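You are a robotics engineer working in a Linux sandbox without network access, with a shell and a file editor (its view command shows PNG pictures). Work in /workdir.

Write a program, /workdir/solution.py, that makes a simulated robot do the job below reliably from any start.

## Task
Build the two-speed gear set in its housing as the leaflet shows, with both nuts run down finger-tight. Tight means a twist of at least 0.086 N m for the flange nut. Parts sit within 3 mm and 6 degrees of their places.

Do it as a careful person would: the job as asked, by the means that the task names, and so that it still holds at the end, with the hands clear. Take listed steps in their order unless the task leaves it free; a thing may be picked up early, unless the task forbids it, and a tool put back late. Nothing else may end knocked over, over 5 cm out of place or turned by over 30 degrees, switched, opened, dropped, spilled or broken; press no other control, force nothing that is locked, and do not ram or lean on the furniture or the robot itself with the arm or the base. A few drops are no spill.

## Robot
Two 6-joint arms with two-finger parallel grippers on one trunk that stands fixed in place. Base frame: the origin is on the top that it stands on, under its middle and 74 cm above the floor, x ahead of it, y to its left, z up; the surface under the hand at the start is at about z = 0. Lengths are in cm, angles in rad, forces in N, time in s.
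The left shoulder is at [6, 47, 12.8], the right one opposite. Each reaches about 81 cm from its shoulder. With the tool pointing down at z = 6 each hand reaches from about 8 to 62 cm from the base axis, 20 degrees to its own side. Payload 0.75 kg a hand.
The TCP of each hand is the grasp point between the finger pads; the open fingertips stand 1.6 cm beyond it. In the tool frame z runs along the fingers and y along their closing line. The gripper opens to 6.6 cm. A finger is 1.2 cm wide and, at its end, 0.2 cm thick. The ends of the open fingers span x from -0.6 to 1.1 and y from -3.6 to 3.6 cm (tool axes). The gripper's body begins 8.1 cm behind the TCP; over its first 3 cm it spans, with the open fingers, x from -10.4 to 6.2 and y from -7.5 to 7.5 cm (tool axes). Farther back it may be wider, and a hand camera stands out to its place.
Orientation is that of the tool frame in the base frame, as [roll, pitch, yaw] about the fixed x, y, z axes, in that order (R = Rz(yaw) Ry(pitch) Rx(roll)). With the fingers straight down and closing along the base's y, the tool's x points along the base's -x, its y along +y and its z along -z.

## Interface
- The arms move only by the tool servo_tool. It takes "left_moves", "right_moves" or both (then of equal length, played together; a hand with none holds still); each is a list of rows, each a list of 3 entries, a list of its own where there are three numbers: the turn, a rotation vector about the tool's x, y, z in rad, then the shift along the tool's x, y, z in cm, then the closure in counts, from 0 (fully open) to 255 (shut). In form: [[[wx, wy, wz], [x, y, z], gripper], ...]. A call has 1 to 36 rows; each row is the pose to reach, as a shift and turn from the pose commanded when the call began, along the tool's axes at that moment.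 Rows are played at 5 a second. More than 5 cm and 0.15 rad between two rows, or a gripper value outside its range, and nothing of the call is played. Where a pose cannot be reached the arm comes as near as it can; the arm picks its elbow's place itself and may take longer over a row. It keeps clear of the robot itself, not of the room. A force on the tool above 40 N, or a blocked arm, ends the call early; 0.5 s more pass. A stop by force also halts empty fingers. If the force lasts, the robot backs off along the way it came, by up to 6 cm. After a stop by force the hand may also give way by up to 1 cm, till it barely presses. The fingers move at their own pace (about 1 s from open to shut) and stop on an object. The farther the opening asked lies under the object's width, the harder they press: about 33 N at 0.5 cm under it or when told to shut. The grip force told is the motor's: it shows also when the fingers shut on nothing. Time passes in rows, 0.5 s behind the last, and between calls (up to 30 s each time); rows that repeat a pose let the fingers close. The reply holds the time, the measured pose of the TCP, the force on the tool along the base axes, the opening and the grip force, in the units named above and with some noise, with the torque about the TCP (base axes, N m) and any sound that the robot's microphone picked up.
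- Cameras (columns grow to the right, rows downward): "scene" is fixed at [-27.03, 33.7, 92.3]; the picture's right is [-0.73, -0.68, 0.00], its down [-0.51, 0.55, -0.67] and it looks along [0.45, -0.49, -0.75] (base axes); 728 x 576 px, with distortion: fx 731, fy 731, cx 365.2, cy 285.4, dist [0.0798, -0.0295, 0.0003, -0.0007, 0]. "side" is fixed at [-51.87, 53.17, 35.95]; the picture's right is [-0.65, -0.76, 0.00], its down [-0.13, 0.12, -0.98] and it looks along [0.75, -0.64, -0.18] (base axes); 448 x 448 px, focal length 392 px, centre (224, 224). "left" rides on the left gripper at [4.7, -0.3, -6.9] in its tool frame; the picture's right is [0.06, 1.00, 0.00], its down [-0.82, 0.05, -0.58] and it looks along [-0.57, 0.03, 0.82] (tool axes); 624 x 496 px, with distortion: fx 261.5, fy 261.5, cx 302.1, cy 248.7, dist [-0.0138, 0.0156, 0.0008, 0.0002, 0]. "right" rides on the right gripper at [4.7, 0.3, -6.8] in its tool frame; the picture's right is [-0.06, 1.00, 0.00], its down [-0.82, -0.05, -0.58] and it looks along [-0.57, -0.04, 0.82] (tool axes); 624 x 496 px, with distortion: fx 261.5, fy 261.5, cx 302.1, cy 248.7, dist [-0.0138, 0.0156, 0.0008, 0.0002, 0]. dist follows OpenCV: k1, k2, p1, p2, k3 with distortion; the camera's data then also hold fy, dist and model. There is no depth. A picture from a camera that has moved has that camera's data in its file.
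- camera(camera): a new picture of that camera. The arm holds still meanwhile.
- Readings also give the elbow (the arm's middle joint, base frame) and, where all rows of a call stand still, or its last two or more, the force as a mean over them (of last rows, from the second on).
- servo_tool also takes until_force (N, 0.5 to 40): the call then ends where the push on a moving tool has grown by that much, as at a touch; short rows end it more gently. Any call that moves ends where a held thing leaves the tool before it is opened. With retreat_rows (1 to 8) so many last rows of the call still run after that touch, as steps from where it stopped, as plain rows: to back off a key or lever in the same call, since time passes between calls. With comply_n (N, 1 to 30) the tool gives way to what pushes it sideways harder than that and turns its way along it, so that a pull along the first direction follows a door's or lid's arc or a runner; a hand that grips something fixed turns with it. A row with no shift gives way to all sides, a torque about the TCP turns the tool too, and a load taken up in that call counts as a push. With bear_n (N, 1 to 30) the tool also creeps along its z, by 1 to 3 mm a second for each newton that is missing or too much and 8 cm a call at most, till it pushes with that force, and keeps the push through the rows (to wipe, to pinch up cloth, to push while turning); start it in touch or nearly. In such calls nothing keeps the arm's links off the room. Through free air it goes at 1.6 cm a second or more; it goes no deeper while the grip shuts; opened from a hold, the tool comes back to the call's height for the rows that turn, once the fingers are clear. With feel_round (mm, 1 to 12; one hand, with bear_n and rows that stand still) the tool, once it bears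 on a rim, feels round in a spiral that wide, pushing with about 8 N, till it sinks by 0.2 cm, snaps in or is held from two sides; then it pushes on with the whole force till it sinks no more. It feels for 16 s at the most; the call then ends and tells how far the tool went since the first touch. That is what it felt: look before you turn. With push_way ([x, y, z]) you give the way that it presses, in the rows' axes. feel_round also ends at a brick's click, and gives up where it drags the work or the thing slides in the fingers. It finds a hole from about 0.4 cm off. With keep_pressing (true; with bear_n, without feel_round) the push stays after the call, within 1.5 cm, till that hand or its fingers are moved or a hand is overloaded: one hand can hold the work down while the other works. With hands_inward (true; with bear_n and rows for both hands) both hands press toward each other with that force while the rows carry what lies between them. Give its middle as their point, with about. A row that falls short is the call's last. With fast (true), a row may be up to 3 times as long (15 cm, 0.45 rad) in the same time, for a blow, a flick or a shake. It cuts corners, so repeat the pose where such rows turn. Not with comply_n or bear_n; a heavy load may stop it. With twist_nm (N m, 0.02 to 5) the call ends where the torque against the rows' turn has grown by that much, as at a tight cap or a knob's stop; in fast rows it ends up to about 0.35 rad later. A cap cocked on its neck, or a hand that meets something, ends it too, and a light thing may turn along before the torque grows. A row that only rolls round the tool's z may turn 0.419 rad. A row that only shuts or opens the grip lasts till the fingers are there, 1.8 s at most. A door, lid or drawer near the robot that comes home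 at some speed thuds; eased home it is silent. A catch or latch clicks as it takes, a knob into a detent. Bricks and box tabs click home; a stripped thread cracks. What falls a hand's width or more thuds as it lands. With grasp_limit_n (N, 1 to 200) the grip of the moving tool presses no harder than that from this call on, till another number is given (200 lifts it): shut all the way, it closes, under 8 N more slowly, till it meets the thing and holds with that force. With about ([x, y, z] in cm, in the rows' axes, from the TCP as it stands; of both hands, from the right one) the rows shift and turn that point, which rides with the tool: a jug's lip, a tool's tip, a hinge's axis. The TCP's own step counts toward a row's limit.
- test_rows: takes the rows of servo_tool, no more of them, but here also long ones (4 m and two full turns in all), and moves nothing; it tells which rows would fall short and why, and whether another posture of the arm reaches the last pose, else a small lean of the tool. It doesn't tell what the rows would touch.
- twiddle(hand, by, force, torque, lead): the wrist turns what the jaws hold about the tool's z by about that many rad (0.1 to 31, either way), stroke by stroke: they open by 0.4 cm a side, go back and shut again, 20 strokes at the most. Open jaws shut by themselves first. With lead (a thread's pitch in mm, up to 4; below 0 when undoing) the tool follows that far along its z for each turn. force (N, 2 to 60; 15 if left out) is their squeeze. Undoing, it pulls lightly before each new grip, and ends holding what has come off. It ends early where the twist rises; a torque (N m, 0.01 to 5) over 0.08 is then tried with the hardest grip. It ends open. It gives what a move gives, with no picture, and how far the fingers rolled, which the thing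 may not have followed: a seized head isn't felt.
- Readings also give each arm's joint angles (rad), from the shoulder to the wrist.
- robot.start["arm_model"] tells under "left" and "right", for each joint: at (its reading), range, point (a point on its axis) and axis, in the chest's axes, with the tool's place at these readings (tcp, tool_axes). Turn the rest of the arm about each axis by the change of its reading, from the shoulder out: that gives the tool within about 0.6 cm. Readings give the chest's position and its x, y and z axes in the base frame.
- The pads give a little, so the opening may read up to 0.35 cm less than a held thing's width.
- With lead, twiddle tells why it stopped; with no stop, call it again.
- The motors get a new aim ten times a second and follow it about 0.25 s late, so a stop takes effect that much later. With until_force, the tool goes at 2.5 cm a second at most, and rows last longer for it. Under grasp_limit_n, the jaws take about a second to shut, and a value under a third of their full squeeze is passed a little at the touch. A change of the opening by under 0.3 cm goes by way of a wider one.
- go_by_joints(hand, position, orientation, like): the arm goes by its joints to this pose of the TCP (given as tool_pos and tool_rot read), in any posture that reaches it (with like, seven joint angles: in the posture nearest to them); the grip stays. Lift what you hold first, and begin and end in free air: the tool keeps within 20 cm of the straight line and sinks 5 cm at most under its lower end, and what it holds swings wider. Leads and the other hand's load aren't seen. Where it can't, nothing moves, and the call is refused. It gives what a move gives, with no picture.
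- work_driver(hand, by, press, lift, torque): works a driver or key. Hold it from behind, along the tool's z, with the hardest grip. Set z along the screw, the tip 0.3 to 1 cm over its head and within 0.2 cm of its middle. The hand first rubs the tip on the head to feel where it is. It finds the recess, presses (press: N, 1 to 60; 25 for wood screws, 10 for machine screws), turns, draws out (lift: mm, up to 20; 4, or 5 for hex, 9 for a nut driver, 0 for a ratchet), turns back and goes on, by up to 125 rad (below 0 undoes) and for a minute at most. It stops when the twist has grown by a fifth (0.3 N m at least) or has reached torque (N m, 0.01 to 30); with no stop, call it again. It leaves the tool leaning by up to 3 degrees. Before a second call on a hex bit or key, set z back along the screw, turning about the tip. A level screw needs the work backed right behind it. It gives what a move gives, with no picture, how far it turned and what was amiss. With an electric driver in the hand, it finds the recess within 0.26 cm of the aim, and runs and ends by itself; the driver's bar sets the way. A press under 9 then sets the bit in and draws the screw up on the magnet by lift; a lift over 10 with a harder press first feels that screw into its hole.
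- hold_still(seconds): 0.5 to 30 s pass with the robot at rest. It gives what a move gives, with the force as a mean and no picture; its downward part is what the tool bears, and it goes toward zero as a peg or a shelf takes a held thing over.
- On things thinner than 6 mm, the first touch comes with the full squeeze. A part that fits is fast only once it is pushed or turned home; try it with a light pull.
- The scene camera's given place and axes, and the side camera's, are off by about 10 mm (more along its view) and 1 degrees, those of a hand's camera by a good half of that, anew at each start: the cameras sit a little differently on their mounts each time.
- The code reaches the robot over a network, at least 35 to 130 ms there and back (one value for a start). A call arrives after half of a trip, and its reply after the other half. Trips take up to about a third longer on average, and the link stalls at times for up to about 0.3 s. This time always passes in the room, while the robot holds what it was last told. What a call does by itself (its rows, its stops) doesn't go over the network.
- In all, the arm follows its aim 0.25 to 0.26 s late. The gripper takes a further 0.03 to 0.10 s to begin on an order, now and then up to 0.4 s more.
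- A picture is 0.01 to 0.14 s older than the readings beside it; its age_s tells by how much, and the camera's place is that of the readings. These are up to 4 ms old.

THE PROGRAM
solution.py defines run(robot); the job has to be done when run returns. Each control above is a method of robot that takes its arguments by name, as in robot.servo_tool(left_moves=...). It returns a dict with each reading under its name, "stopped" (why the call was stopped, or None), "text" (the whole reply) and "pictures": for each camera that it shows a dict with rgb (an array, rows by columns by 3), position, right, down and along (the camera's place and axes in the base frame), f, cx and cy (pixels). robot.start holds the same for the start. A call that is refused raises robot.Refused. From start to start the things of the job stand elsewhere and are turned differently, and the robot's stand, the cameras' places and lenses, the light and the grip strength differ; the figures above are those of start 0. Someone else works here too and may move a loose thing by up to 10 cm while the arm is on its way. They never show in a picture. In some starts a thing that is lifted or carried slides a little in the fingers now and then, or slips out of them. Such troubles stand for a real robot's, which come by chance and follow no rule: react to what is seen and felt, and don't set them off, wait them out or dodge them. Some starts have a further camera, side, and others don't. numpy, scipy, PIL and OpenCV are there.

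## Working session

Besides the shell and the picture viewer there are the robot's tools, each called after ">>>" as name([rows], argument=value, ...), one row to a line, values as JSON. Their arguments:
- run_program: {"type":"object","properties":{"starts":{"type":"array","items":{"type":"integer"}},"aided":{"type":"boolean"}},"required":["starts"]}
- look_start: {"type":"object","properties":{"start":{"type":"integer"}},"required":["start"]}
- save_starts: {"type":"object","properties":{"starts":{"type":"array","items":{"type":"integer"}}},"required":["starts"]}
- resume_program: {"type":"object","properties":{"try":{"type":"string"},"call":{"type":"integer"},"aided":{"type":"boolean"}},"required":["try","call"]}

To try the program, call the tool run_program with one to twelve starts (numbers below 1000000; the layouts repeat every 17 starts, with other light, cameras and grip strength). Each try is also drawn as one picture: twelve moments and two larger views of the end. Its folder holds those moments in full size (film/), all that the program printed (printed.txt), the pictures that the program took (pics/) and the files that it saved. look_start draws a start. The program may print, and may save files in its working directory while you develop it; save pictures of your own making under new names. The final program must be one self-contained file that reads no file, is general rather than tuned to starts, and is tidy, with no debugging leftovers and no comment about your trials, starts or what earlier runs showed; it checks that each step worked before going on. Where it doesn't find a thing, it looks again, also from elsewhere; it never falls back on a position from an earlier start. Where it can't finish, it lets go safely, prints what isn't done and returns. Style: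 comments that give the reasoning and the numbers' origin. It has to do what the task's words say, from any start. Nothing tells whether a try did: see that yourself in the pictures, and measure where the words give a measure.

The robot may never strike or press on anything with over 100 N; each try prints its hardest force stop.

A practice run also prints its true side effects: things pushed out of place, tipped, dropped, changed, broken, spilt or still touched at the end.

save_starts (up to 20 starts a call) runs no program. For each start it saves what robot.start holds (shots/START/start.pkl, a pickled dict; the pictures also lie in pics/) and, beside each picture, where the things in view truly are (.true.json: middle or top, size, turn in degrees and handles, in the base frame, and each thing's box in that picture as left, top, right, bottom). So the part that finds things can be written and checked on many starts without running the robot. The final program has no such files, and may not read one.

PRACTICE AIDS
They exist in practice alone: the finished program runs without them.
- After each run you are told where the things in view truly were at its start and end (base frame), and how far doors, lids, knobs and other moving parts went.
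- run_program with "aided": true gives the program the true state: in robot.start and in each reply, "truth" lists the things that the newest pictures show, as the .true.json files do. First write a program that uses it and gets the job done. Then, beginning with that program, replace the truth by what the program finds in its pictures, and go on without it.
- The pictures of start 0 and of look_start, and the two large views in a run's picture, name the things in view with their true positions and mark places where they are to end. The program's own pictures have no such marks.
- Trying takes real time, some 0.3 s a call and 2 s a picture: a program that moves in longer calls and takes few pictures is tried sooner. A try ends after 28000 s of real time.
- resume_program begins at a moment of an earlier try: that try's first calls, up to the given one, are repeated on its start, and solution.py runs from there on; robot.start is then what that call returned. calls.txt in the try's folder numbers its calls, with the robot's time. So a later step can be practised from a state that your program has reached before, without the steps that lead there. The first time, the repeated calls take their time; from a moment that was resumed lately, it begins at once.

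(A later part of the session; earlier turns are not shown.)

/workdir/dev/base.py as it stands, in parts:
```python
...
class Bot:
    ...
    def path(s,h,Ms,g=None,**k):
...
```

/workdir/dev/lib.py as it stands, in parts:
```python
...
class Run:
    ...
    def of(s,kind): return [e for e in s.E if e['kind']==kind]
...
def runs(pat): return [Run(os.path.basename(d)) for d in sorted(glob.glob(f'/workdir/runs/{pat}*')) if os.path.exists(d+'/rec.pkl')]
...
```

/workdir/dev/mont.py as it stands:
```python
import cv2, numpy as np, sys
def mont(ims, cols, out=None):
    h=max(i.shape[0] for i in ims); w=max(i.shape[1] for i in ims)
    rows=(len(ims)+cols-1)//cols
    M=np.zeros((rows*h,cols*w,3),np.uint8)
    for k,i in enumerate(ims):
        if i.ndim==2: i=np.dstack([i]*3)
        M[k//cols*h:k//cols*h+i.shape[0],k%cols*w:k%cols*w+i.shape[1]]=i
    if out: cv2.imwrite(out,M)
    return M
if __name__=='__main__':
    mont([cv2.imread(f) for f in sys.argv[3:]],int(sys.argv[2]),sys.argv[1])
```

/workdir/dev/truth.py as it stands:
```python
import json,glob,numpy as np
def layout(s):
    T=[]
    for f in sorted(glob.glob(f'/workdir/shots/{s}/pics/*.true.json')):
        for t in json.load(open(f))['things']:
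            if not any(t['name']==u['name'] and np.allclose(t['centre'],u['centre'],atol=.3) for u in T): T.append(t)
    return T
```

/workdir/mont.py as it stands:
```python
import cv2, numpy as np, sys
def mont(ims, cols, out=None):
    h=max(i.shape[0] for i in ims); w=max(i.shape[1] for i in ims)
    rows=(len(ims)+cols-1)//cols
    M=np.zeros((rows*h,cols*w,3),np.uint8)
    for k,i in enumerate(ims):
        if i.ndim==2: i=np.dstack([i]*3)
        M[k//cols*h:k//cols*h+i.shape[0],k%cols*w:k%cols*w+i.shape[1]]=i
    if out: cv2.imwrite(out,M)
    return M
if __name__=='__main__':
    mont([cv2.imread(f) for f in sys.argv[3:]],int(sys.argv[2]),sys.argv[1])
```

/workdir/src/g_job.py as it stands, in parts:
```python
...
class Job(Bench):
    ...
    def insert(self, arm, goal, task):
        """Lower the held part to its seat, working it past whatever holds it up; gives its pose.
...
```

>>> run_program(starts=[117,119,120,121,122,123,124,125,126,127,128,129], aided=true)

```text
start 117: the program ran to its end; ended at 1053 s after 456 calls; force stops 0; side effects: none; picture: runs/038_start117/film.png
truly, at the start (base frame, cm): ball bearing middle [26.3, 17.7, 0.5], turned -66.0 degrees; ball bearing middle [25.7, 41.5, 0.5], turned 41.0 degrees; ball bearing middle [49.3, 14.7, 0.5], turned -120.0 degrees; ball bearing middle [21.4, 31.6, 0.5], turned -40.0 degrees; input shaft middle [41.0, 27.5, 5.0], turned -25.0 degrees; output shaft middle [41.0, 22.5, 5.0], turned -12.0 degrees; small drive gear middle [28.7, 31.0, 0.7], turned 87.0 degrees; large driven gear middle [12.4, -18.8, 0.7], turned 32.0 degrees; large drive gear middle [21.6, -20.2, 0.7], turned 57.0 degrees; small driven gear middle [6.3, 14.3, 0.7], turned 126.0 degrees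; spacer sleeve middle [15.1, -5.5, 1.0], turned -38.0 degrees; grooved shift collar middle [47.9, -4.2, 1.0], turned -163.0 degrees; shift fork middle [24.0, -30.2, 1.2], turned -77.0 degrees; shift rail middle [41.0, 17.5, 3.8], turned 92.0 degrees; bearing plate middle [41.8, -19.4, 0.5], turned 10.0 degrees; flange nut middle [50.4, 21.8, 0.5], turned 91.0 degrees
truly, at the end (base frame, cm): ball bearing middle [26.3, 17.7, 0.5], turned -66.0 degrees; ball bearing middle [49.3, 14.7, 0.5], turned -120.0 degrees; ball bearing middle [31.0, 2.1, 2.4], turned 68.0 degrees; input shaft middle [31.0, 2.1, 6.1], turned 13.0 degrees; output shaft middle [31.1, -2.1, 6.1], turned -90.0 degrees; small drive gear middle [30.9, 2.1, 4.2], turned 70.0 degrees; large driven gear middle [31.1, -2.1, 4.2], turned 77.0 degrees; large drive gear middle [21.6, -20.2, 0.7], turned 57.0 degrees; small driven gear middle [6.3, 14.3, 0.7], turned 126.0 degrees; spacer sleeve middle [31.0, 2.1, 5.9], turned 48.0 degrees; grooved shift collar middle [19.3, 3.3, 1.4], turned -84.0 degrees; shift fork middle [16.6, 1.7, 1.5], turned -39.0 degrees; shift rail middle [41.0, 17.5, 3.8], turned 118.0 degrees; bearing plate middle [41.8, -19.4, 0.5], turned 10.0 degrees; flange nut middle [50.4, 21.8, 0.5], turned 91.0 degrees; flange nut middle [17.1, 1.9, 0.5], turned 34.0 degrees
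Stopped: no hand can bring the shift fork to its place. Not fitted: shift fork, shift rail, large drive gear, small driven gear, bearing plate, ball bearing, ball bearing, flange nut, flange nut.
calls 456 sim 1052.7 real 1920 cpu 478

start 119: the program ran to its end; ended at 859 s after 516 calls; force stops 0; side effects: none; picture: runs/038_start119/film.png
truly, at the start (base frame, cm): ball bearing middle [33.7, 12.5, 0.5], turned 6.0 degrees; ball bearing middle [39.9, -5.4, 0.5], turned 167.0 degrees; ball bearing middle [46.2, -4.6, 0.5], turned -174.0 degrees; ball bearing middle [14.3, -2.3, 0.5], turned 70.0 degrees; input shaft middle [41.0, 17.5, 5.0], turned -25.0 degrees; output shaft middle [41.0, 12.5, 5.0], turned -12.0 degrees; small drive gear middle [46.6, 27.0, 0.7], turned -127.0 degrees; large driven gear middle [16.5, -15.4, 0.7], turned -79.0 degrees; large drive gear middle [19.9, -40.3, 0.7], turned 95.0 degrees; small driven gear middle [46.3, 7.4, 0.7], turned -62.0 degrees; spacer sleeve middle [33.0, -42.8, 1.0], turned 106.0 degrees; grooved shift collar middle [46.2, -16.5, 1.0], turned -137.0 degrees; shift fork middle [6.8, -18.4, 1.2], turned -87.0 degrees; shift rail middle [41.0, 7.5, 3.8], turned 92.0 degrees; bearing plate middle [42.7, -39.6, 0.5], turned -90.0 degrees; flange nut middle [21.3, -27.6, 0.5], turned 98.0 degrees
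truly, at the end (base frame, cm): ball bearing middle [31.0, -12.1, 9.5], turned -52.0 degrees; ball bearing middle [31.0, -12.1, 2.4], turned -134.0 degrees; ball bearing middle [31.0, -7.9, 9.5], turned -135.0 degrees; ball bearing middle [31.0, -7.9, 2.4], turned 129.0 degrees; input shaft middle [31.0, -7.9, 6.1], turned -29.0 degrees; output shaft middle [31.0, -12.1, 6.1], turned 48.0 degrees; small drive gear middle [31.0, -7.9, 4.2], turned 91.0 degrees; large driven gear middle [31.0, -12.1, 4.2], turned -60.0 degrees; large drive gear middle [31.0, -7.9, 7.6], turned 150.0 degrees; small driven gear middle [31.0, -12.1, 7.6], turned 45.0 degrees; grooved shift collar middle [31.1, -12.1, 5.9], turned -122.0 degrees; shift fork middle [29.3, -13.8, 6.7], turned -135.0 degrees; shift rail middle [27.6, -15.5, 6.8], turned 77.0 degrees; bearing plate middle [29.9, -10.0, 9.0], turned -90.0 degrees; flange nut middle [31.0, -2.2, 10.0], turned -74.0 degrees; flange nut middle [31.0, -17.8, 10.0], turned -144.0 degrees
calls 516 sim 858.9 real 1433 cpu 100

start 120: the program ran to its end; ended at 838 s after 514 calls; force stops 0; side effects: none; picture: runs/038_start120/film.png
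truly, at the start (base frame, cm): ball bearing middle [26.2, 33.5, 0.5], turned -130.0 degrees; ball bearing middle [35.1, 45.0, 0.5], turned 134.0 degrees; ball bearing middle [41.6, 28.2, 0.5], turned -51.0 degrees; ball bearing middle [6.3, 31.0, 0.5], turned 90.0 degrees; input shaft middle [36.0, 32.5, 5.0], turned -25.0 degrees; output shaft middle [36.0, 27.5, 5.0], turned -12.0 degrees; small drive gear middle [17.1, 27.2, 0.7], turned -16.0 degrees; large driven gear middle [15.7, -10.1, 0.7], turned -92.0 degrees; large drive gear middle [20.5, -29.0, 0.7], turned 56.0 degrees; small driven gear middle [35.7, 12.4, 0.7], turned -69.0 degrees; spacer sleeve middle [30.3, -23.6, 1.0], turned 48.0 degrees; grooved shift collar middle [36.9, -27.2, 1.0], turned -109.0 degrees; shift fork middle [44.0, -35.0, 1.2], turned 81.0 degrees; shift rail middle [36.0, 22.5, 3.8], turned 92.0 degrees; bearing plate middle [36.3, -6.8, 0.5], turned -103.0 degrees; flange nut middle [42.6, 15.9, 0.5], turned -120.0 degrees
truly, at the end (base frame, cm): ball bearing middle [26.0, 2.9, 2.4], turned 170.0 degrees; ball bearing middle [26.0, 7.1, 2.4], turned -153.0 degrees; ball bearing middle [26.1, 7.1, 9.5], turned -141.0 degrees; ball bearing middle [26.0, 2.9, 9.5], turned 119.0 degrees; input shaft middle [26.1, 7.1, 6.1], turned -30.0 degrees; output shaft middle [26.0, 2.9, 6.1], turned -74.0 degrees; small drive gear middle [26.1, 7.1, 4.2], turned -30.0 degrees; large driven gear middle [26.1, 2.9, 4.2], turned -80.0 degrees; large drive gear middle [26.1, 7.0, 7.6], turned 90.0 degrees; small driven gear middle [26.0, 2.9, 7.6], turned -136.0 degrees; spacer sleeve middle [26.1, 7.1, 5.9], turned 137.0 degrees; grooved shift collar middle [26.0, 2.9, 5.9], turned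 -34.0 degrees; shift fork middle [24.3, 1.1, 6.7], turned -136.0 degrees; shift rail middle [22.6, -0.5, 6.8], turned 93.0 degrees; bearing plate middle [24.9, 5.0, 9.0], turned -90.0 degrees; flange nut middle [26.0, -2.8, 10.0], turned 92.0 degrees
calls 514 sim 837.8 real 1373 cpu 91

start 121: the program ran to its end; ended at 851 s after 494 calls; force stops 0; side effects: none; picture: runs/038_start121/film.png
truly, at the start (base frame, cm): ball bearing middle [26.3, 11.6, 0.5], turned -144.0 degrees; ball bearing middle [10.0, 9.4, 0.5], turned -179.0 degrees; ball bearing middle [18.8, 17.1, 0.5], turned -72.0 degrees; ball bearing middle [8.6, 18.0, 0.5], turned 25.0 degrees; input shaft middle [36.0, 17.5, 5.0], turned -25.0 degrees; output shaft middle [36.0, 12.5, 5.0], turned -12.0 degrees; small drive gear middle [41.8, 0.1, 0.7], turned -90.0 degrees; large driven gear middle [29.6, -37.8, 0.7], turned -175.0 degrees; large drive gear middle [13.0, -16.2, 0.7], turned 32.0 degrees; small driven gear middle [25.6, 25.8, 0.7], turned 34.0 degrees; spacer sleeve middle [37.7, -13.2, 1.0], turned 169.0 degrees; grooved shift collar middle [7.5, -30.9, 1.0], turned 95.0 degrees; shift fork middle [28.2, -45.1, 1.2], turned -4.0 degrees; shift rail middle [36.0, 7.5, 3.8], turned 92.0 degrees; bearing plate middle [40.3, -31.4, 0.5], turned -88.0 degrees; flange nut middle [15.3, 3.0, 0.5], turned -70.0 degrees
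truly, at the end (base frame, cm): ball bearing middle [26.0, -12.1, 2.4], turned -172.0 degrees; ball bearing middle [26.0, -12.1, 9.5], turned -120.0 degrees; ball bearing middle [26.0, -7.9, 2.4], turned 49.0 degrees; ball bearing middle [26.0, -7.9, 9.5], turned 41.0 degrees; input shaft middle [26.0, -8.0, 6.1], turned -15.0 degrees; output shaft middle [26.0, -12.1, 6.1], turned -42.0 degrees; small drive gear middle [26.0, -8.0, 4.2], turned -75.0 degrees; large driven gear middle [26.0, -12.1, 4.2], turned -170.0 degrees; large drive gear middle [26.0, -7.9, 7.6], turned -15.0 degrees; small driven gear middle [26.1, -12.1, 7.6], turned 173.0 degrees; spacer sleeve middle [26.0, -7.9, 5.9], turned -176.0 degrees; grooved shift collar middle [26.0, -12.0, 5.9], turned 125.0 degrees; shift fork middle [24.3, -13.8, 6.7], turned -135.0 degrees; shift rail middle [22.6, -15.5, 6.8], turned 77.0 degrees; bearing plate middle [24.9, -10.0, 9.0], turned -90.0 degrees; flange nut middle [26.0, -2.2, 10.0], turned 106.0 degrees
calls 494 sim 850.7 real 1353 cpu 91

start 122: the program ran to its end; ended at 791 s after 474 calls; force stops 0; side effects: none; picture: runs/038_start122/film.png
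truly, at the start (base frame, cm): ball bearing middle [30.1, 36.6, 0.5], turned -79.0 degrees; ball bearing middle [28.6, 25.6, 0.5], turned 47.0 degrees; ball bearing middle [40.5, 41.9, 0.5], turned 123.0 degrees; ball bearing middle [5.0, 27.2, 0.5], turned 72.0 degrees; input shaft middle [36.0, 32.5, 5.0], turned -25.0 degrees; output shaft middle [36.0, 27.5, 5.0], turned -12.0 degrees; small drive gear middle [43.8, 17.0, 0.7], turned 161.0 degrees; large driven gear middle [11.7, -7.4, 0.7], turned -37.0 degrees; large drive gear middle [25.9, -18.1, 0.7], turned -180.0 degrees; small driven gear middle [14.9, 16.9, 0.7], turned -127.0 degrees; spacer sleeve middle [38.1, -15.0, 1.0], turned 44.0 degrees; grooved shift collar middle [33.0, -13.9, 1.0], turned -1.0 degrees; shift fork middle [17.6, -26.4, 1.2], turned -4.0 degrees; shift rail middle [36.0, 22.5, 3.8], turned 92.0 degrees; bearing plate middle [49.3, -27.0, 0.5], turned 5.0 degrees; flange nut middle [15.0, 11.0, 0.5], turned -53.0 degrees
truly, at the end (base frame, cm): ball bearing middle [26.0, 7.0, 9.5], turned -110.0 degrees; ball bearing middle [26.0, 2.9, 9.5], turned -27.0 degrees; ball bearing middle [26.0, 7.1, 2.4], turned -123.0 degrees; input shaft middle [26.0, 7.0, 6.1], turned -31.0 degrees; output shaft middle [26.0, 2.9, 6.1], turned -76.0 degrees; small drive gear middle [26.0, 7.1, 4.2], turned 150.0 degrees; large driven gear middle [26.0, 2.9, 4.2], turned -60.0 degrees; large drive gear middle [26.0, 7.0, 7.6], turned -151.0 degrees; small driven gear middle [26.0, 2.9, 7.6], turned -74.0 degrees; spacer sleeve middle [26.0, 7.0, 5.9], turned 150.0 degrees; grooved shift collar middle [26.0, 2.9, 5.9], turned 1.0 degrees; shift fork middle [24.2, 1.1, 6.7], turned -134.0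 degrees; shift rail middle [22.6, -0.5, 6.8], turned 93.0 degrees; bearing plate middle [24.9, 5.0, 9.0], turned -90.0 degrees; flange nut middle [26.0, 12.8, 10.0], turned 166.0 degrees; flange nut middle [26.0, -2.8, 10.0], turned 42.0 degrees
calls 474 sim 791.4 real 1326 cpu 84

start 123: the program ran to its end; ended at 899 s after 530 calls; force stops 0; side effects: none; picture: runs/038_start123/film.png
truly, at the start (base frame, cm): ball bearing middle [15.4, 31.8, 0.5], turned 53.0 degrees; ball bearing middle [25.3, 24.0, 0.5], turned 163.0 degrees; ball bearing middle [25.6, 35.7, 0.5], turned -33.0 degrees; ball bearing middle [46.0, 14.6, 0.5], turned 14.0 degrees; input shaft middle [41.0, 32.5, 5.0], turned -25.0 degrees; output shaft middle [41.0, 27.5, 5.0], turned -12.0 degrees; small drive gear middle [42.2, -5.9, 0.7], turned 115.0 degrees; large driven gear middle [20.6, -16.4, 0.7], turned 7.0 degrees; large drive gear middle [42.9, -35.1, 0.7], turned 30.0 degrees; small driven gear middle [13.2, 23.9, 0.7], turned -49.0 degrees; spacer sleeve middle [33.8, -34.8, 1.0], turned -54.0 degrees; grooved shift collar middle [23.6, -8.9, 1.0], turned -156.0 degrees; shift fork middle [49.8, -3.4, 1.2], turned -69.0 degrees; shift rail middle [41.0, 22.5, 3.8], turned 92.0 degrees; bearing plate middle [41.1, -19.8, 0.5], turned 72.0 degrees; flange nut middle [40.9, 15.3, 0.5], turned 118.0 degrees
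truly, at the end (base frame, cm): ball bearing middle [31.0, 2.9, 9.5], turned 69.0 degrees; ball bearing middle [31.0, 3.0, 2.4], turned 160.0 degrees; ball bearing middle [31.0, 7.1, 2.4], turned 100.0 degrees; ball bearing middle [31.0, 7.1, 9.5], turned -17.0 degrees; input shaft middle [31.0, 7.1, 6.1], turned -33.0 degrees; output shaft middle [31.0, 3.0, 6.1], turned -85.0 degrees; small drive gear middle [31.0, 7.1, 4.2], turned 89.0 degrees; large driven gear middle [31.0, 2.9, 4.2], turned 41.0 degrees; large drive gear middle [31.0, 7.1, 7.6], turned 150.0 degrees; small driven gear middle [31.0, 2.9, 7.6], turned -45.0 degrees; spacer sleeve middle [31.0, 7.0, 5.9], turned -27.0 degrees; grooved shift collar middle [31.0, 2.9, 5.9], turned -139.0 degrees; shift fork middle [29.2, 1.2, 6.7], turned -135.0 degrees; shift rail middle [27.6, -0.5, 6.8], turned 105.0 degrees; bearing plate middle [29.9, 5.0, 9.0], turned -90.0 degrees; flange nut middle [31.0, 12.8, 10.0], turned -132.0 degrees
calls 530 sim 899.1 real 1460 cpu 97

start 124: the program ran to its end; ended at 943 s after 547 calls; force stops 0; side effects: none; picture: runs/038_start124/film.png
truly, at the start (base frame, cm): ball bearing middle [17.1, 8.7, 0.5], turned -171.0 degrees; ball bearing middle [13.1, 26.2, 0.5], turned 141.0 degrees; ball bearing middle [14.1, 16.4, 0.5], turned 95.0 degrees; ball bearing middle [42.3, 7.4, 0.5], turned -108.0 degrees; input shaft middle [41.0, 27.5, 5.0], turned -25.0 degrees; output shaft middle [41.0, 22.5, 5.0], turned -12.0 degrees; small drive gear middle [35.0, 33.7, 0.7], turned 50.0 degrees; large driven gear middle [12.8, -6.6, 0.7], turned 169.0 degrees; large drive gear middle [31.2, -18.7, 0.7], turned -22.0 degrees; small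 driven gear middle [44.4, -2.9, 0.7], turned -111.0 degrees; spacer sleeve middle [39.0, -0.8, 1.0], turned -157.0 degrees; grooved shift collar middle [29.4, -29.0, 1.0], turned 88.0 degrees; shift fork middle [20.5, -35.1, 1.2], turned 36.0 degrees; shift rail middle [41.0, 17.5, 3.8], turned 92.0 degrees; bearing plate middle [54.6, -24.9, 0.5], turned 121.0 degrees; flange nut middle [44.8, -10.1, 0.5], turned -4.0 degrees
truly, at the end (base frame, cm): ball bearing middle [31.0, 2.0, 9.5], turned -139.0 degrees; ball bearing middle [31.0, 2.1, 2.4], turned -69.0 degrees; ball bearing middle [31.0, -2.1, 2.4], turned 65.0 degrees; ball bearing middle [31.0, -2.1, 9.5], turned -153.0 degrees; input shaft middle [31.0, 2.0, 6.1], turned -14.0 degrees; output shaft middle [31.0, -2.1, 6.1], turned -61.0 degrees; small drive gear middle [31.0, 2.1, 4.2], turned -13.0 degrees; large driven gear middle [31.1, -2.1, 4.2], turned 130.0 degrees; large drive gear middle [31.0, 2.1, 7.6], turned 44.0 degrees; small driven gear middle [31.1, -2.1, 7.6], turned -97.0 degrees; spacer sleeve middle [31.1, 2.1, 5.9], turned -68.0 degrees; grooved shift collar middle [31.1, -2.0, 5.9], turned 134.0 degrees; shift fork middle [29.3, -3.8, 6.7], turned -136.0 degrees; shift rail middle [27.6, -5.5, 6.8], turned 103.0 degrees; bearing plate middle [29.9, 0.0, 9.0], turned -90.0 degrees; flange nut middle [31.0, -7.8, 10.0], turned 99.0 degrees
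calls 547 sim 943.4 real 1505 cpu 106

start 125: the program ran to its end; ended at 851 s after 523 calls; force stops 0; side effects: none; picture: runs/038_start125/film.png
truly, at the start (base frame, cm): ball bearing middle [31.1, 15.7, 0.5], turned 142.0 degrees; ball bearing middle [22.0, -2.1, 0.5], turned 37.0 degrees; ball bearing middle [12.2, 18.7, 0.5], turned 13.0 degrees; ball bearing middle [46.6, 21.4, 0.5], turned 136.0 degrees; input shaft middle [41.0, 17.5, 5.0], turned -25.0 degrees; output shaft middle [41.0, 12.5, 5.0], turned -12.0 degrees; small drive gear middle [18.0, 26.1, 0.7], turned 154.0 degrees; large driven gear middle [28.2, -28.4, 0.7], turned 163.0 degrees; large drive gear middle [21.1, -16.0, 0.7], turned 119.0 degrees; small driven gear middle [26.9, 7.3, 0.7], turned -54.0 degrees; spacer sleeve middle [42.5, -12.5, 1.0], turned -127.0 degrees; grooved shift collar middle [48.7, -17.3, 1.0], turned -81.0 degrees; shift fork middle [12.3, -26.6, 1.2], turned -59.0 degrees; shift rail middle [41.0, 7.5, 3.8], turned 92.0 degrees; bearing plate middle [30.3, -44.3, 0.5], turned -98.0 degrees; flange nut middle [13.0, 10.3, 0.5], turned -125.0 degrees
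truly, at the end (base frame, cm): ball bearing middle [31.0, -12.1, 2.4], turned 98.0 degrees; ball bearing middle [31.0, -7.9, 2.4], turned 116.0 degrees; ball bearing middle [31.0, -7.9, 9.5], turned 88.0 degrees; ball bearing middle [31.1, -12.1, 9.5], turned -173.0 degrees; input shaft middle [31.0, -7.9, 6.1], turned -29.0 degrees; output shaft middle [31.1, -12.1, 6.1], turned -25.0 degrees; small drive gear middle [31.0, -7.9, 4.2], turned -89.0 degrees; large driven gear middle [31.1, -12.0, 4.2], turned -160.0 degrees; large drive gear middle [31.0, -7.9, 7.6], turned 30.0 degrees; small driven gear middle [31.1, -12.1, 7.6], turned -46.0 degrees; grooved shift collar middle [31.1, -12.0, 5.9], turned -65.0 degrees; shift fork middle [29.3, -13.8, 6.7], turned -135.0 degrees; shift rail middle [27.6, -15.5, 6.8], turned 77.0 degrees; bearing plate middle [29.9, -10.0, 9.0], turned -90.0 degrees; flange nut middle [31.0, -17.8, 10.0], turned -28.0 degrees; flange nut middle [31.0, -2.2, 10.0], turned 103.0 degrees
calls 523 sim 851.4 real 1390 cpu 92

start 126: the program ran to its end; ended at 794 s after 482 calls; force stops 0; side effects: none; picture: runs/038_start126/film.png
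truly, at the start (base frame, cm): ball bearing middle [26.0, 15.0, 0.5], turned -74.0 degrees; ball bearing middle [44.8, 18.5, 0.5], turned -147.0 degrees; ball bearing middle [31.3, 27.7, 0.5], turned -101.0 degrees; ball bearing middle [38.6, 31.7, 0.5], turned -153.0 degrees; input shaft middle [36.0, 22.5, 5.0], turned -25.0 degrees; output shaft middle [36.0, 17.5, 5.0], turned -12.0 degrees; small drive gear middle [10.8, 4.3, 0.7], turned -115.0 degrees; large driven gear middle [27.2, -32.3, 0.7], turned 53.0 degrees; large drive gear middle [43.1, -16.0, 0.7], turned 17.0 degrees; small driven gear middle [39.1, -6.7, 0.7], turned 132.0 degrees; spacer sleeve middle [36.4, -17.5, 1.0], turned 159.0 degrees; grooved shift collar middle [11.1, -22.5, 1.0], turned -130.0 degrees; shift fork middle [9.3, -8.7, 1.2], turned 105.0 degrees; shift rail middle [36.0, 12.5, 3.8], turned 92.0 degrees; bearing plate middle [38.8, -33.4, 0.5], turned 101.0 degrees; flange nut middle [29.6, 21.0, 0.5], turned 71.0 degrees
truly, at the end (base frame, cm): ball bearing middle [26.0, -7.1, 9.5], turned -58.0 degrees; ball bearing middle [26.0, -2.9, 9.5], turned 154.0 degrees; ball bearing middle [26.0, -7.0, 2.4], turned -130.0 degrees; ball bearing middle [26.0, -2.9, 2.4], turned -17.0 degrees; input shaft middle [26.0, -2.9, 6.1], turned -30.0 degrees; output shaft middle [26.0, -7.0, 6.1], turned -42.0 degrees; small drive gear middle [26.0, -2.9, 4.2], turned -90.0 degrees; large driven gear middle [26.0, -7.0, 4.2], turned 120.0 degrees; large drive gear middle [26.0, -2.9, 7.6], turned 30.0 degrees; spacer sleeve middle [26.0, -2.9, 5.9], turned -125.0 degrees; grooved shift collar middle [26.0, -7.0, 5.9], turned -128.0 degrees; shift fork middle [24.2, -8.8, 6.7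], turned -134.0 degrees; shift rail middle [22.6, -10.5, 6.8], turned 106.0 degrees; bearing plate middle [24.8, -5.0, 9.0], turned -90.0 degrees; flange nut middle [26.0, 2.8, 10.0], turned 155.0 degrees; flange nut middle [26.0, -12.8, 10.0], turned -138.0 degrees
calls 482 sim 793.6 real 1315 cpu 82

start 127: the program ran to its end; ended at 189 s after 87 calls; force stops 0; side effects: none; picture: runs/038_start127/film.png
truly, at the start (base frame, cm): ball bearing middle [26.2, 18.0, 0.5], turned 5.0 degrees; ball bearing middle [25.4, 6.5, 0.5], turned -168.0 degrees; ball bearing middle [50.5, 23.9, 0.5], turned -180.0 degrees; ball bearing middle [44.9, -4.7, 0.5], turned -1.0 degrees; input shaft middle [41.0, 17.5, 5.0], turned -25.0 degrees; output shaft middle [41.0, 12.5, 5.0], turned -12.0 degrees; small drive gear middle [19.9, 21.1, 0.7], turned -76.0 degrees; large driven gear middle [44.7, -18.8, 0.7], turned -98.0 degrees; large drive gear middle [24.9, -37.1, 0.7], turned 158.0 degrees; small driven gear middle [25.9, 25.2, 0.7], turned -80.0 degrees; spacer sleeve middle [18.1, -28.5, 1.0], turned 142.0 degrees; grooved shift collar middle [36.9, -49.7, 1.0], turned -78.0 degrees; shift fork middle [19.7, -47.3, 1.2], turned 83.0 degrees; shift rail middle [41.0, 7.5, 3.8], turned 92.0 degrees; bearing plate middle [40.2, -35.4, 0.5], turned -100.0 degrees; flange nut middle [52.1, 1.4, 0.5], turned -73.0 degrees
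truly, at the end (base frame, cm): ball bearing middle [26.2, 18.0, 0.5], turned 5.0 degrees; ball bearing middle [25.4, 6.5, 0.5], turned -168.0 degrees; ball bearing middle [50.5, 23.9, 0.5], turned -180.0 degrees; ball bearing middle [44.9, -4.7, 0.5], turned -1.0 degrees; input shaft middle [41.0, 17.5, 5.0], turned -25.0 degrees; output shaft middle [41.0, 12.5, 5.0], turned -12.0 degrees; small drive gear middle [19.9, 21.1, 0.7], turned -76.0 degrees; large driven gear middle [44.7, -18.8, 0.7], turned -98.0 degrees; large drive gear middle [24.9, -37.1, 0.7], turned 158.0 degrees; small driven gear middle [25.9, 25.2, 0.7], turned -80.0 degrees; spacer sleeve middle [18.1, -28.5, 1.0], turned 142.0 degrees; grooved shift collar middle [36.9, -49.7, 1.0], turned -78.0 degrees; shift fork middle [19.7, -47.3, 1.2], turned 83.0 degrees; shift rail middle [41.0, 7.5, 3.8], turned 92.0 degrees; bearing plate middle [40.2, -35.4, 0.5], turned -100.0 degrees; flange nut middle [52.1, 1.4, 0.5], turned -73.0 degrees
Stopped: not found: flange nut. Not fitted: ball bearing, ball bearing, input shaft, output shaft, small drive gear, large driven gear, spacer sleeve, shift collar, shift fork, shift rail, large drive gear, small driven gear, bearing plate, ball bearing, ball bearing, flange nut, flange nut.
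calls 87 sim 189.3 real 401 cpu 59

start 128: the program ran to its end; ended at 804 s after 495 calls; force stops 0; side effects: none; picture: runs/038_start128/film.png
truly, at the start (base frame, cm): ball bearing middle [20.7, 27.7, 0.5], turned 86.0 degrees; ball bearing middle [48.5, 13.4, 0.5], turned -149.0 degrees; ball bearing middle [25.0, 18.6, 0.5], turned -126.0 degrees; ball bearing middle [14.6, 4.0, 0.5], turned -90.0 degrees; input shaft middle [41.0, 27.5, 5.0], turned -25.0 degrees; output shaft middle [41.0, 22.5, 5.0], turned -12.0 degrees; small drive gear middle [13.3, 18.9, 0.7], turned -159.0 degrees; large driven gear middle [33.3, -17.9, 0.7], turned -84.0 degrees; large drive gear middle [39.4, -27.1, 0.7], turned -165.0 degrees; small driven gear middle [46.7, 3.9, 0.7], turned -13.0 degrees; spacer sleeve middle [19.9, -2.0, 1.0], turned 150.0 degrees; grooved shift collar middle [40.7, -36.2, 1.0], turned -83.0 degrees; shift fork middle [11.8, -26.0, 1.2], turned 5.0 degrees; shift rail middle [41.0, 17.5, 3.8], turned 92.0 degrees; bearing plate middle [47.5, -11.9, 0.5], turned 90.0 degrees; flange nut middle [35.2, 32.7, 0.5], turned 43.0 degrees
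truly, at the end (base frame, cm): ball bearing middle [31.0, -2.1, 2.4], turned 25.0 degrees; ball bearing middle [31.0, 2.1, 9.5], turned -149.0 degrees; ball bearing middle [31.0, -2.1, 9.5], turned -97.0 degrees; ball bearing middle [31.0, 2.1, 2.4], turned -44.0 degrees; input shaft middle [31.1, 2.1, 6.1], turned -31.0 degrees; output shaft middle [31.0, -2.0, 6.1], turned -73.0 degrees; small drive gear middle [31.1, 2.1, 4.2], turned -151.0 degrees; large driven gear middle [31.0, -2.0, 4.2], turned -60.0 degrees; large drive gear middle [31.1, 2.1, 7.6], turned -91.0 degrees; small driven gear middle [31.0, -2.0, 7.6], turned -73.0 degrees; spacer sleeve middle [31.1, 2.1, 5.9], turned 105.0 degrees; grooved shift collar middle [31.0, -2.0, 5.9], turned -21.0 degrees; shift fork middle [29.3, -3.8, 6.7], turned -134.0 degrees; shift rail middle [27.6, -5.5, 6.8], turned 106.0 degrees; bearing plate middle [29.9, 0.0, 9.0], turned -90.0 degrees; flange nut middle [31.0, 7.8, 10.0], turned 168.0 degrees
calls 495 sim 803.7 real 1294 cpu 86

start 129: the program ran to its end; ended at 901 s after 518 calls; force stops 0; side effects: none; picture: runs/038_start129/film.png
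truly, at the start (base frame, cm): ball bearing middle [45.9, 34.3, 0.5], turned 166.0 degrees; ball bearing middle [46.2, 18.4, 0.5], turned -14.0 degrees; ball bearing middle [14.5, 23.0, 0.5], turned 92.0 degrees; ball bearing middle [13.6, 12.8, 0.5], turned -59.0 degrees; input shaft middle [41.0, 27.5, 5.0], turned -25.0 degrees; output shaft middle [41.0, 22.5, 5.0], turned -12.0 degrees; small drive gear middle [46.2, 9.5, 0.7], turned 36.0 degrees; large driven gear middle [33.4, -34.6, 0.7], turned -42.0 degrees; large drive gear middle [29.3, -19.5, 0.7], turned -86.0 degrees; small driven gear middle [28.6, 30.0, 0.7], turned 121.0 degrees; spacer sleeve middle [19.4, -33.8, 1.0], turned 2.0 degrees; grooved shift collar middle [14.4, -17.4, 1.0], turned 83.0 degrees; shift fork middle [52.6, -23.3, 1.2], turned 86.0 degrees; shift rail middle [41.0, 17.5, 3.8], turned 92.0 degrees; bearing plate middle [42.2, -19.0, 0.5], turned 74.0 degrees; flange nut middle [41.5, 0.1, 0.5], turned 112.0 degrees
truly, at the end (base frame, cm): ball bearing middle [31.0, 2.1, 9.5], turned 61.0 degrees; ball bearing middle [31.0, -2.1, 9.5], turned -91.0 degrees; input shaft middle [31.0, 2.1, 6.1], turned -14.0 degrees; output shaft middle [31.0, -2.1, 6.1], turned -72.0 degrees; small drive gear middle [31.0, 2.1, 4.2], turned -14.0 degrees; large driven gear middle [31.0, -2.1, 4.2], turned -10.0 degrees; large drive gear middle [31.1, 2.1, 7.6], turned -15.0 degrees; small driven gear middle [31.0, -2.1, 7.6], turned 50.0 degrees; spacer sleeve middle [31.0, 2.1, 5.9], turned 31.0 degrees; grooved shift collar middle [31.0, -2.1, 5.9], turned 83.0 degrees; shift fork middle [29.2, -3.8, 6.7], turned -135.0 degrees; shift rail middle [27.6, -5.5, 6.8], turned 106.0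 degrees; bearing plate middle [29.9, 0.0, 9.0], turned -90.0 degrees; flange nut middle [31.0, 7.8, 10.0], turned -131.0 degrees; flange nut middle [31.0, -7.8, 10.0], turned -140.0 degrees; small shim box middle [63.5, 42.0, 2.4], turned -91.0 degrees
calls 518 sim 901.1 real 1457 cpu 88
```

```bash
cd /workdir; ./sm 038 | grep -v "^#\([0-9]\|1[0-6]\)@[^!<]*$" | grep -v "^$" | cut -c1-330; W=170 ./lg 038_start117 | sed -n '/STATE 7/,$p' | grep -v "grasp off" | head -70
```

```text
== 038_start117
#9@225,372s shift_rail/L c0.7 p0.15 h-45 e.73 e.76. H.75(4,-4,1|-45,-49,0) H.80(5,-5,-0|-67,-63,0) b8.01 W8.03 b8.03 W8.05 b8.06 W8.06 b8.06 W8.06 b8.03 W8.04 b8.06 W8.06 b8.05 W8.06 b8.04 W8.06 b8.66 b8.01 W7.43 b6.95 W6.49 b5.65 W5.65 b5.70 W5.67 b5.63 W5.63 !!286 the shift rail does not go in; H.78(-4,5,-1|68,50,-2) H.80(-3,3
#8@300,516s shift_fork/R c0.9 p0.00 h135 e.74 e.86. H.72(0,-0,4|1,-11,-13) H.86 b6.02 H.86 H.82 H.78 b6.20 H.85 H.87 H.82 b6.01 H.84 b5.59 H.84 H.84 b6.34 H.79 !!335 the shift fork does not go into the groove; b0.34 shift_fork/R c0.8 p0.00 h60 e- <341 GONE > y0.70 C0.57 shift_fork/R c0.8 p0.00 h-180 e.54 e.64.. H.63 H.63 H.68 H.
== 038_start119
#11@261,433s <261 RELAY 5.082 0.679 0.805 left [18.  0.] 0.0 0.0> e.85 e.86. b0.11 small_driven_gear/R c0.8 p0.00 h75 e.86 e.81. H.80 H.79 b6.92 H.78 S.89(0.1,0.6,1.2|-22,1)
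#12@293,490s bearing_plate/R c0.3 p0.00 h90 e.90 e.67. <300 SLIP> !!300 the right arm was stopped on its way; bearing_plate/R c0.3 p0.00 h90 e.90 e.68. H.64 H.63 H.66 H.63 H.63 H.62 S.66(0.1,0.6,0.2|-8,-1)
#13@320,536s ball_bearing/R c0.9 p0.15 h60 e.90 e.92... <329 SLIP> !!329 the right arm was stopped on its way; ball_bearing/R c0.5 p0.00 h90 e.86 e.90.. H.94(-1,-0,-2|-5,17,-0) H.98 H.91 S.92(-0.4,0.5,-0.1|-20,-3)
#17@514,855s
== 038_start120
#17@512,834s
== 038_start121
#17@492,846s
== 038_start122
#17@472,787s
== 038_start123
#10@264,435s large_drive_gear/R c1.3 p0.30 h91 e.87 e.14 !!269 the large drive gear is not between the fingers; large_drive_gear/R c1.3 p0.30 h91 e- <271 GONE > y0.57 C0.60 large_drive_gear/R c1.3 p0.30 h91 e.89 e.85. H.79(0,0,-2|46,31,-10) H.78(0,0,-2|43,39,-358) H.77 b7.95 W7.44 H.85 b6.89 H.83 S.76(0.4,-0.6,-0.3|-2,1)
#16@449,751s <449 RELAY 9.706 1.05 0.709 right [ 18. -28.] 0.0 0.15> e.86 e.80.. b-0.11 flange_nut/R c0.7 p0.00 h60 e.78 e.91. H.94 H.96 b10.50 s0.72 z10.36. z10.20... z10.10. z9.94. z9.80. z9.68. z9.55. t1.4/0.20 S.93(-0.2,-0.0,-0.2|-14,10)
#17@528,895s
== 038_start124
#17@545,939s
== 038_start125
#0@53,125s ball_bearing/R c0.6 p0.00 h90 e.75 e.89. !!61 the ball bearing is not in the fingers; ball_bearing/R c0.8 p0.00 h90 e.80 e.91. H.87 H.96 H.91 S.93(0.1,0.4,-0.3|13,5)
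#17@521,847s
== 038_start126
#17@480,789s
== 038_start127
 <85 GIVEUP Trouble('not found: flange nut') >
== 038_start128
#17@493,800s
== 038_start129
#15@358,605s <358 RELAY 103.621 1.18 0.725 left [22. 20.] 0.0 0.15> e.90 e.93. b0.00 flange_nut/L c0.7 p0.00 h-60 e.78 e.87.. H.61 H.59 H.80 b10.48 s0.71 z10.29... z10.15.... z10.05. z9.94. z9.81. z9.69.. z9.57. t1.3/0.28 S.92(-0.3,0.5,-0.5|28,-16) S.87(-0.2,-0.6,1.3|-0,-11)
#17@515,895s
[187 314s] STATE 7
[187 314s] STEP shift collar right 1.337 pitch 0.15 place 75.252
[187 314s] fly left [28.0 43.2 18.0] room 1.82 z 13.7 2
[188 318s] fly right [49.0 -3.5 8.0] room 4.242 z 18.12 2
[190 321s] examine [(0.85, 138, ([ 0.13, 0.1 , -0.14, -0.01, -0.01, 0. ]))]
[192 324s] examine [(0.83, 138, ([-0.01, -0.02, 0.01, 0. , -0. , -0. ]))]
[193 325s] gripped 3.1 [-0.9 -1.6 -0.3 -4.5 1.5 2.1]
[194 327s] bring 2.097 [0.3 -0.4 -1.4 -0.1 -0.0 -0.2] 3.1
[194 327s] fly right [31.7 -1.9 14.7] room 1.878 z 15.034 2
[196 330s] sight 0.937 271 [0.1 -0.2 -0.2 0.5 -0.8 0.5]
[196 330s] held 0.836 110 [0.1 0.1 0.2 1.6 3.1 0.0] 3.1 ERR [6.7 0.8 -0.1] tilt1 yaw0
[197 333s] bring 10.5 [-0.5 -0.3 0.1 -2.5 -0.1 1.3] 3.1
[198 333s] sight 0.92 274 [0.3 -0.1 -0.2 0.4 0.1 0.7]
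[198 333s] held 0.862 109 [-0.1 -0.0 0.1 -0.5 -0.2 -0.0] 3.1 ERR [6.8 0.4 0.2] tilt0 yaw0
[199 334s] bring 9.65 [-0.8 -0.2 -0.6 -0.6 -0.0 -1.6] 3.1
[200 336s] bring 8.738 [0.5 0.4 -0.4 -0.1 -2.2 0.3] 3.1
[201 338s] bring 7.849 [0.6 0.6 0.9 0.6 -3.0 -1.6] 3.1
[202 339s] bring 7.089 [-0.1 -0.1 -0.5 -0.2 -2.3 0.4] 3.1
[203 341s] bring 6.188 [-0.0 -0.0 1.0 -0.1 -2.3 -1.5] 3.1
[204 342s] bring 5.437 [0.0 -0.1 0.1 -0.1 -2.3 -1.4] 3.1
[205 344s] bring 4.6 [1.6 1.0 3.0 4.5 -7.6 -3.4] 3.1
[206 344s] sight 0.825 211 [0.3 -0.6 -0.1 0.1 1.4 1.8]
[206 344s] held 0.894 66 [-0.4 -0.5 0.2 -24.6 19.4 -0.0] 3.1 ERR [7.1 1.3 0.4] tilt1 yaw0
[206 344s] held 0.892 65 [-0.5 -0.5 0.2 -25.5 19.6 -0.0] 3.1 ERR [7.1 1.3 0.5] tilt1 yaw0
[209 348s] sight 0.881 278 [0.4 -0.4 -0.4 1.9 0.8 0.8]
[209 348s] seated 0.732 112 [-0.5 0.2 0.5 49.7 14.4 2090.0] ERR [6.7 0.4 0.5] tilt0 yaw0
[209 348s] TRUTH ['grooved shift collar [31.0, -2.0] z[4.9, 6.9] tilt0 yaw-132.0']
[209 348s] STATE 8
[209 348s] STEP shift fork right 0.549 pitch 0.0 place 0.42
[209 348s] fly right [26.1 -31.3 9.5] room 1.643 z 13.677 2
[211 352s] examine [(0.9, 251, ([ 0.03, -0.04, 0. , 0.01, -0.01, -0. ]))]
[213 355s] examine [(0.93, 151, ([-0.03, 0.02, 0.07, 0. , 0. , 0. ]))]
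[215 357s] gripped 1.92 [1.0 -0.4 0.5 -3.7 -0.3 7.5]
[216 359s] bring 2.171 [0.0 -0.1 -1.3 -2.2 -2.3 3.9] 1.92
[216 359s] fly right [27.0 -7.0 9.7] room 1.522 z 14.652 2
[218 363s] sight 0.854 205 [0.3 -0.4 -0.1 2.2 1.5 2.8]
[218 363s] held 0.895 57 [-0.2 0.2 0.5 10.2 13.3 -7.4] 1.92 ERR [6.0 0.9 1.2] tilt1 yaw0
[219 365s] bring 5.85 [-0.0 -2.2 0.8 1.8 0.1 3.7] 1.92
[220 365s] sight 0.863 190 [0.3 -0.2 -0.3 0.7 1.7 2.7]
[220 365s] held 0.965 57 [-0.0 -0.1 0.1 -0.0 1.0 -0.8] 1.92 ERR [6.0 1.4 0.6] tilt1 yaw1
[221 368s] bring 5.45 [1.0 -1.4 1.8 -2.8 3.1 -0.5] 1.92
[222 368s] sight 0.976 170 [0.0 -0.5 -0.1 1.7 2.2 2.0]
[222 368s] held 0.912 57 [-0.2 0.2 0.1 14.8 9.8 8.2] 1.92 ERR [6.0 1.4 0.7] tilt0 yaw1
[225 372s] sight 0.916 251 [0.2 -0.2 -0.4 0.9 1.0 0.8]
[225 372s] seated 0.815 130 [-0.4 -0.7 -0.1 8.1 1.3 -5.8] ERR [6.8 1.2 0.4] tilt1 yaw0
[225 372s] TRUTH ['shift fork [29.2, -3.8] z[5.5, 8.0] tilt1 yaw-135.0']
[225 372s] STATE 9
[225 372s] STEP shift rail left 0.663 pitch 0.15 place -44.748
[225 372s] fly right [28.0 -43.2 18.0] room 1.466 z 11.032 2
[226 375s] fly left [42.0 16.8 11.9] room 3.226 z 17.967 2
[228 377s] examine [(0.73, 66, ([ 0.03, -0.03, -0. , -0.01, 0. , -0. ]))]
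[230 380s] examine [(0.76, 67, ([ 0.01, -0.03, 0.01, 0. , 0. , -0. ]))]
[231 381s] gripped 0.65 [0.5 0.1 0.2 3.3 2.7 1.5]
[232 383s] bring 2.485 [-0.1 0.9 -1.6 0.9 -1.7 -1.7] 0.65
[232 383s] fly left [28.2 -5.3 16.8] room 1.889 z 19.387 2
[234 386s] sight 0.897 204 [-0.3 0.2 0.6 0.0 0.7 3.0]
[234 386s] held 0.75 44 [4.1 -4.0 1.3 -44.6 -48.6 0.0] 0.65 ERR [8.9 -0.5 1.5] tilt1 yaw0
[234 386s] held 0.804 46 [5.2 -5.4 -0.4 -67.1 -62.8 0.1] 0.65 ERR [9.7 -0.9 -0.2] tilt1 yaw0
[235 389s] bring 8.25 [0.5 -0.6 1.1 -2.1 0.9 -1.6] 0.65
[236 389s] sight 0.891 192 [-0.4 0.3 0.6 -0.5 0.4 2.8]
[237 391s] bring 7.4 [1.0 -1.7 6.1 -11.8 -0.6 0.0] 0.65
[238 396s] wiggle 7.508 [0.9 -1.0 5.2 -14.1 -0.7 -0.1] 0.65
[239 396s] sight 0.934 182 [-0.4 0.2 0.2 -0.2 -0.3 1.4]
[240 398s] bring 8.381 [0.7 -0.1 -0.5 -1.1 1.2 1.9] 0.65
[241 400s] bring 7.531 [0.7 -0.7 5.0 -9.1 1.3 1.5] 0.65
[242 405s] wiggle 7.527 [0.8 -1.7 5.2 -10.9 0.3 -2.5] 0.67
[243 405s] sight 0.894 180 [-0.3 0.2 0.2 -0.7 -0.2 1.8]
[244 406s] bring 8.371 [0.8 -0.5 -0.7 1.9 2.3 -0.5] 0.67
[245 408s] bring 7.521 [0.8 -1.3 5.4 -8.8 1.0 -0.9] 0.67
[246 413s] wiggle 7.558 [-0.4 -1.5 5.0 -10.1 1.4 -6.0] 0.67
```

```bash
cd /workdir; W=130 ./lg 038_start127 | head -40; python - <<'EOF'
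import sys; sys.path.insert(0,'dev')
from lib import *
R=runs('038_start127')[0]
seen=set()
for e in R.of('call'):
    for t in e['reply'].get('truth') or []:
        if 'nut' in t['name']: seen.add((t['name'],tuple(t['centre'])))
print(seen)
EOF
```

```text
[7 7s] fly left [27.2 -1.7 23.2] room 5.0 z 17.98 2
[9 13s] fly left [24.1 -8.3 19.9] room 5.0 z 23.461 2
[11 20s] fly left [28.9 -5.0 18.3] room 5.0 z 20.042 2
[13 25s] fly left [29.7 -6.8 17.8] room 4.924 z 18.308 2
[15 29s] fly left [33.7 -3.8 19.9] room 5.0 z 17.84 2
[17 34s] fly left [28.0 43.2 18.0] room 5.0 z 19.917 2
[18 39s] fly right [25.2 -18.8 23.1] room 5.0 z 18.13 2
[20 42s] fly right [32.3 -14.4 20.0] room 5.0 z 23.257 2
[22 49s] fly right [26.7 -14.6 17.3] room 4.522 z 19.862 2
[24 54s] fly right [31.8 -8.0 17.5] room 4.338 z 17.174 2
[26 58s] fly right [26.7 -10.4 20.0] room 5.0 z 17.536 2
[28 64s] leaflet 1.0 114 [53.4 -22.3 0.6] -0.161
[28 64s] found large driven gear [44.9 -19.0 -0.0] 0.843
[28 64s] found ball bearing [45.2 -4.8 -0.2] 0.962
[28 64s] found spacer sleeve [18.4 -28.7 -0.0] 0.93
[28 64s] found flange nut [14.8 -15.1 -0.1] 0.915
[28 64s] found ball bearing [25.5 6.3 0.0] 0.908
[28 64s] found shaft rack [41.2 12.5 -0.1] 0.843
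[28 64s] found ball bearing [26.3 18.1 -0.1] 0.984
[28 64s] found bearing plate [41.6 -35.6 0.1] 0.945
[28 64s] fly right [38.0 -14.1 23.0] room 5.0 z 19.976 2
[30 87s] fly right [16.0 -14.1 23.0] room 5.0 z 22.972 2
[32 91s] found large drive gear [25.2 -37.5 -0.2] 0.817
[32 91s] fly right [27.0 -42.3 23.0] room 5.0 z 22.933 2
[34 96s] found shift collar [37.2 -49.8 -0.3] 0.887
[34 96s] fly right [16.0 -14.1 23.0] room 5.0 z 23.004 2
[37 103s] fly right [28.0 -43.2 18.0] room 5.0 z 22.973 2
[39 109s] fly left [16.0 28.2 23.0] room 5.0 z 18.124 2
[41 111s] found small drive gear [20.2 21.0 -0.1] 0.867
[41 111s] found small driven gear [26.1 25.2 0.0] 0.879
[41 111s] fly left [38.0 28.2 23.0] room 5.0 z 23.003 2
[43 114s] found ball bearing [50.9 23.8 -0.2] 0.977
[43 114s] fly left [27.0 28.2 23.0] room 5.0 z 22.952 2
[45 117s] fly left [16.0 28.2 23.0] room 5.0 z 23.044 2
[48 123s] fly left [38.0 14.1 23.0] room 5.0 z 22.989 2
[50 127s] fly left [38.0 42.3 23.0] room 5.0 z 22.934 2
[52 130s] fly right [38.0 -42.3 23.0] room 5.0 z 17.934 2
[54 134s] fly right [38.0 -14.1 23.0] room 5.0 z 22.981 2
[56 137s] fly right [38.0 -28.2 23.0] room 5.0 z 23.042 2
[58 140s] fly right [16.0 -28.2 23.0] room 5.0 z 22.97 2
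{('flange nut', (52.1, 1.4, 0.5))}
```

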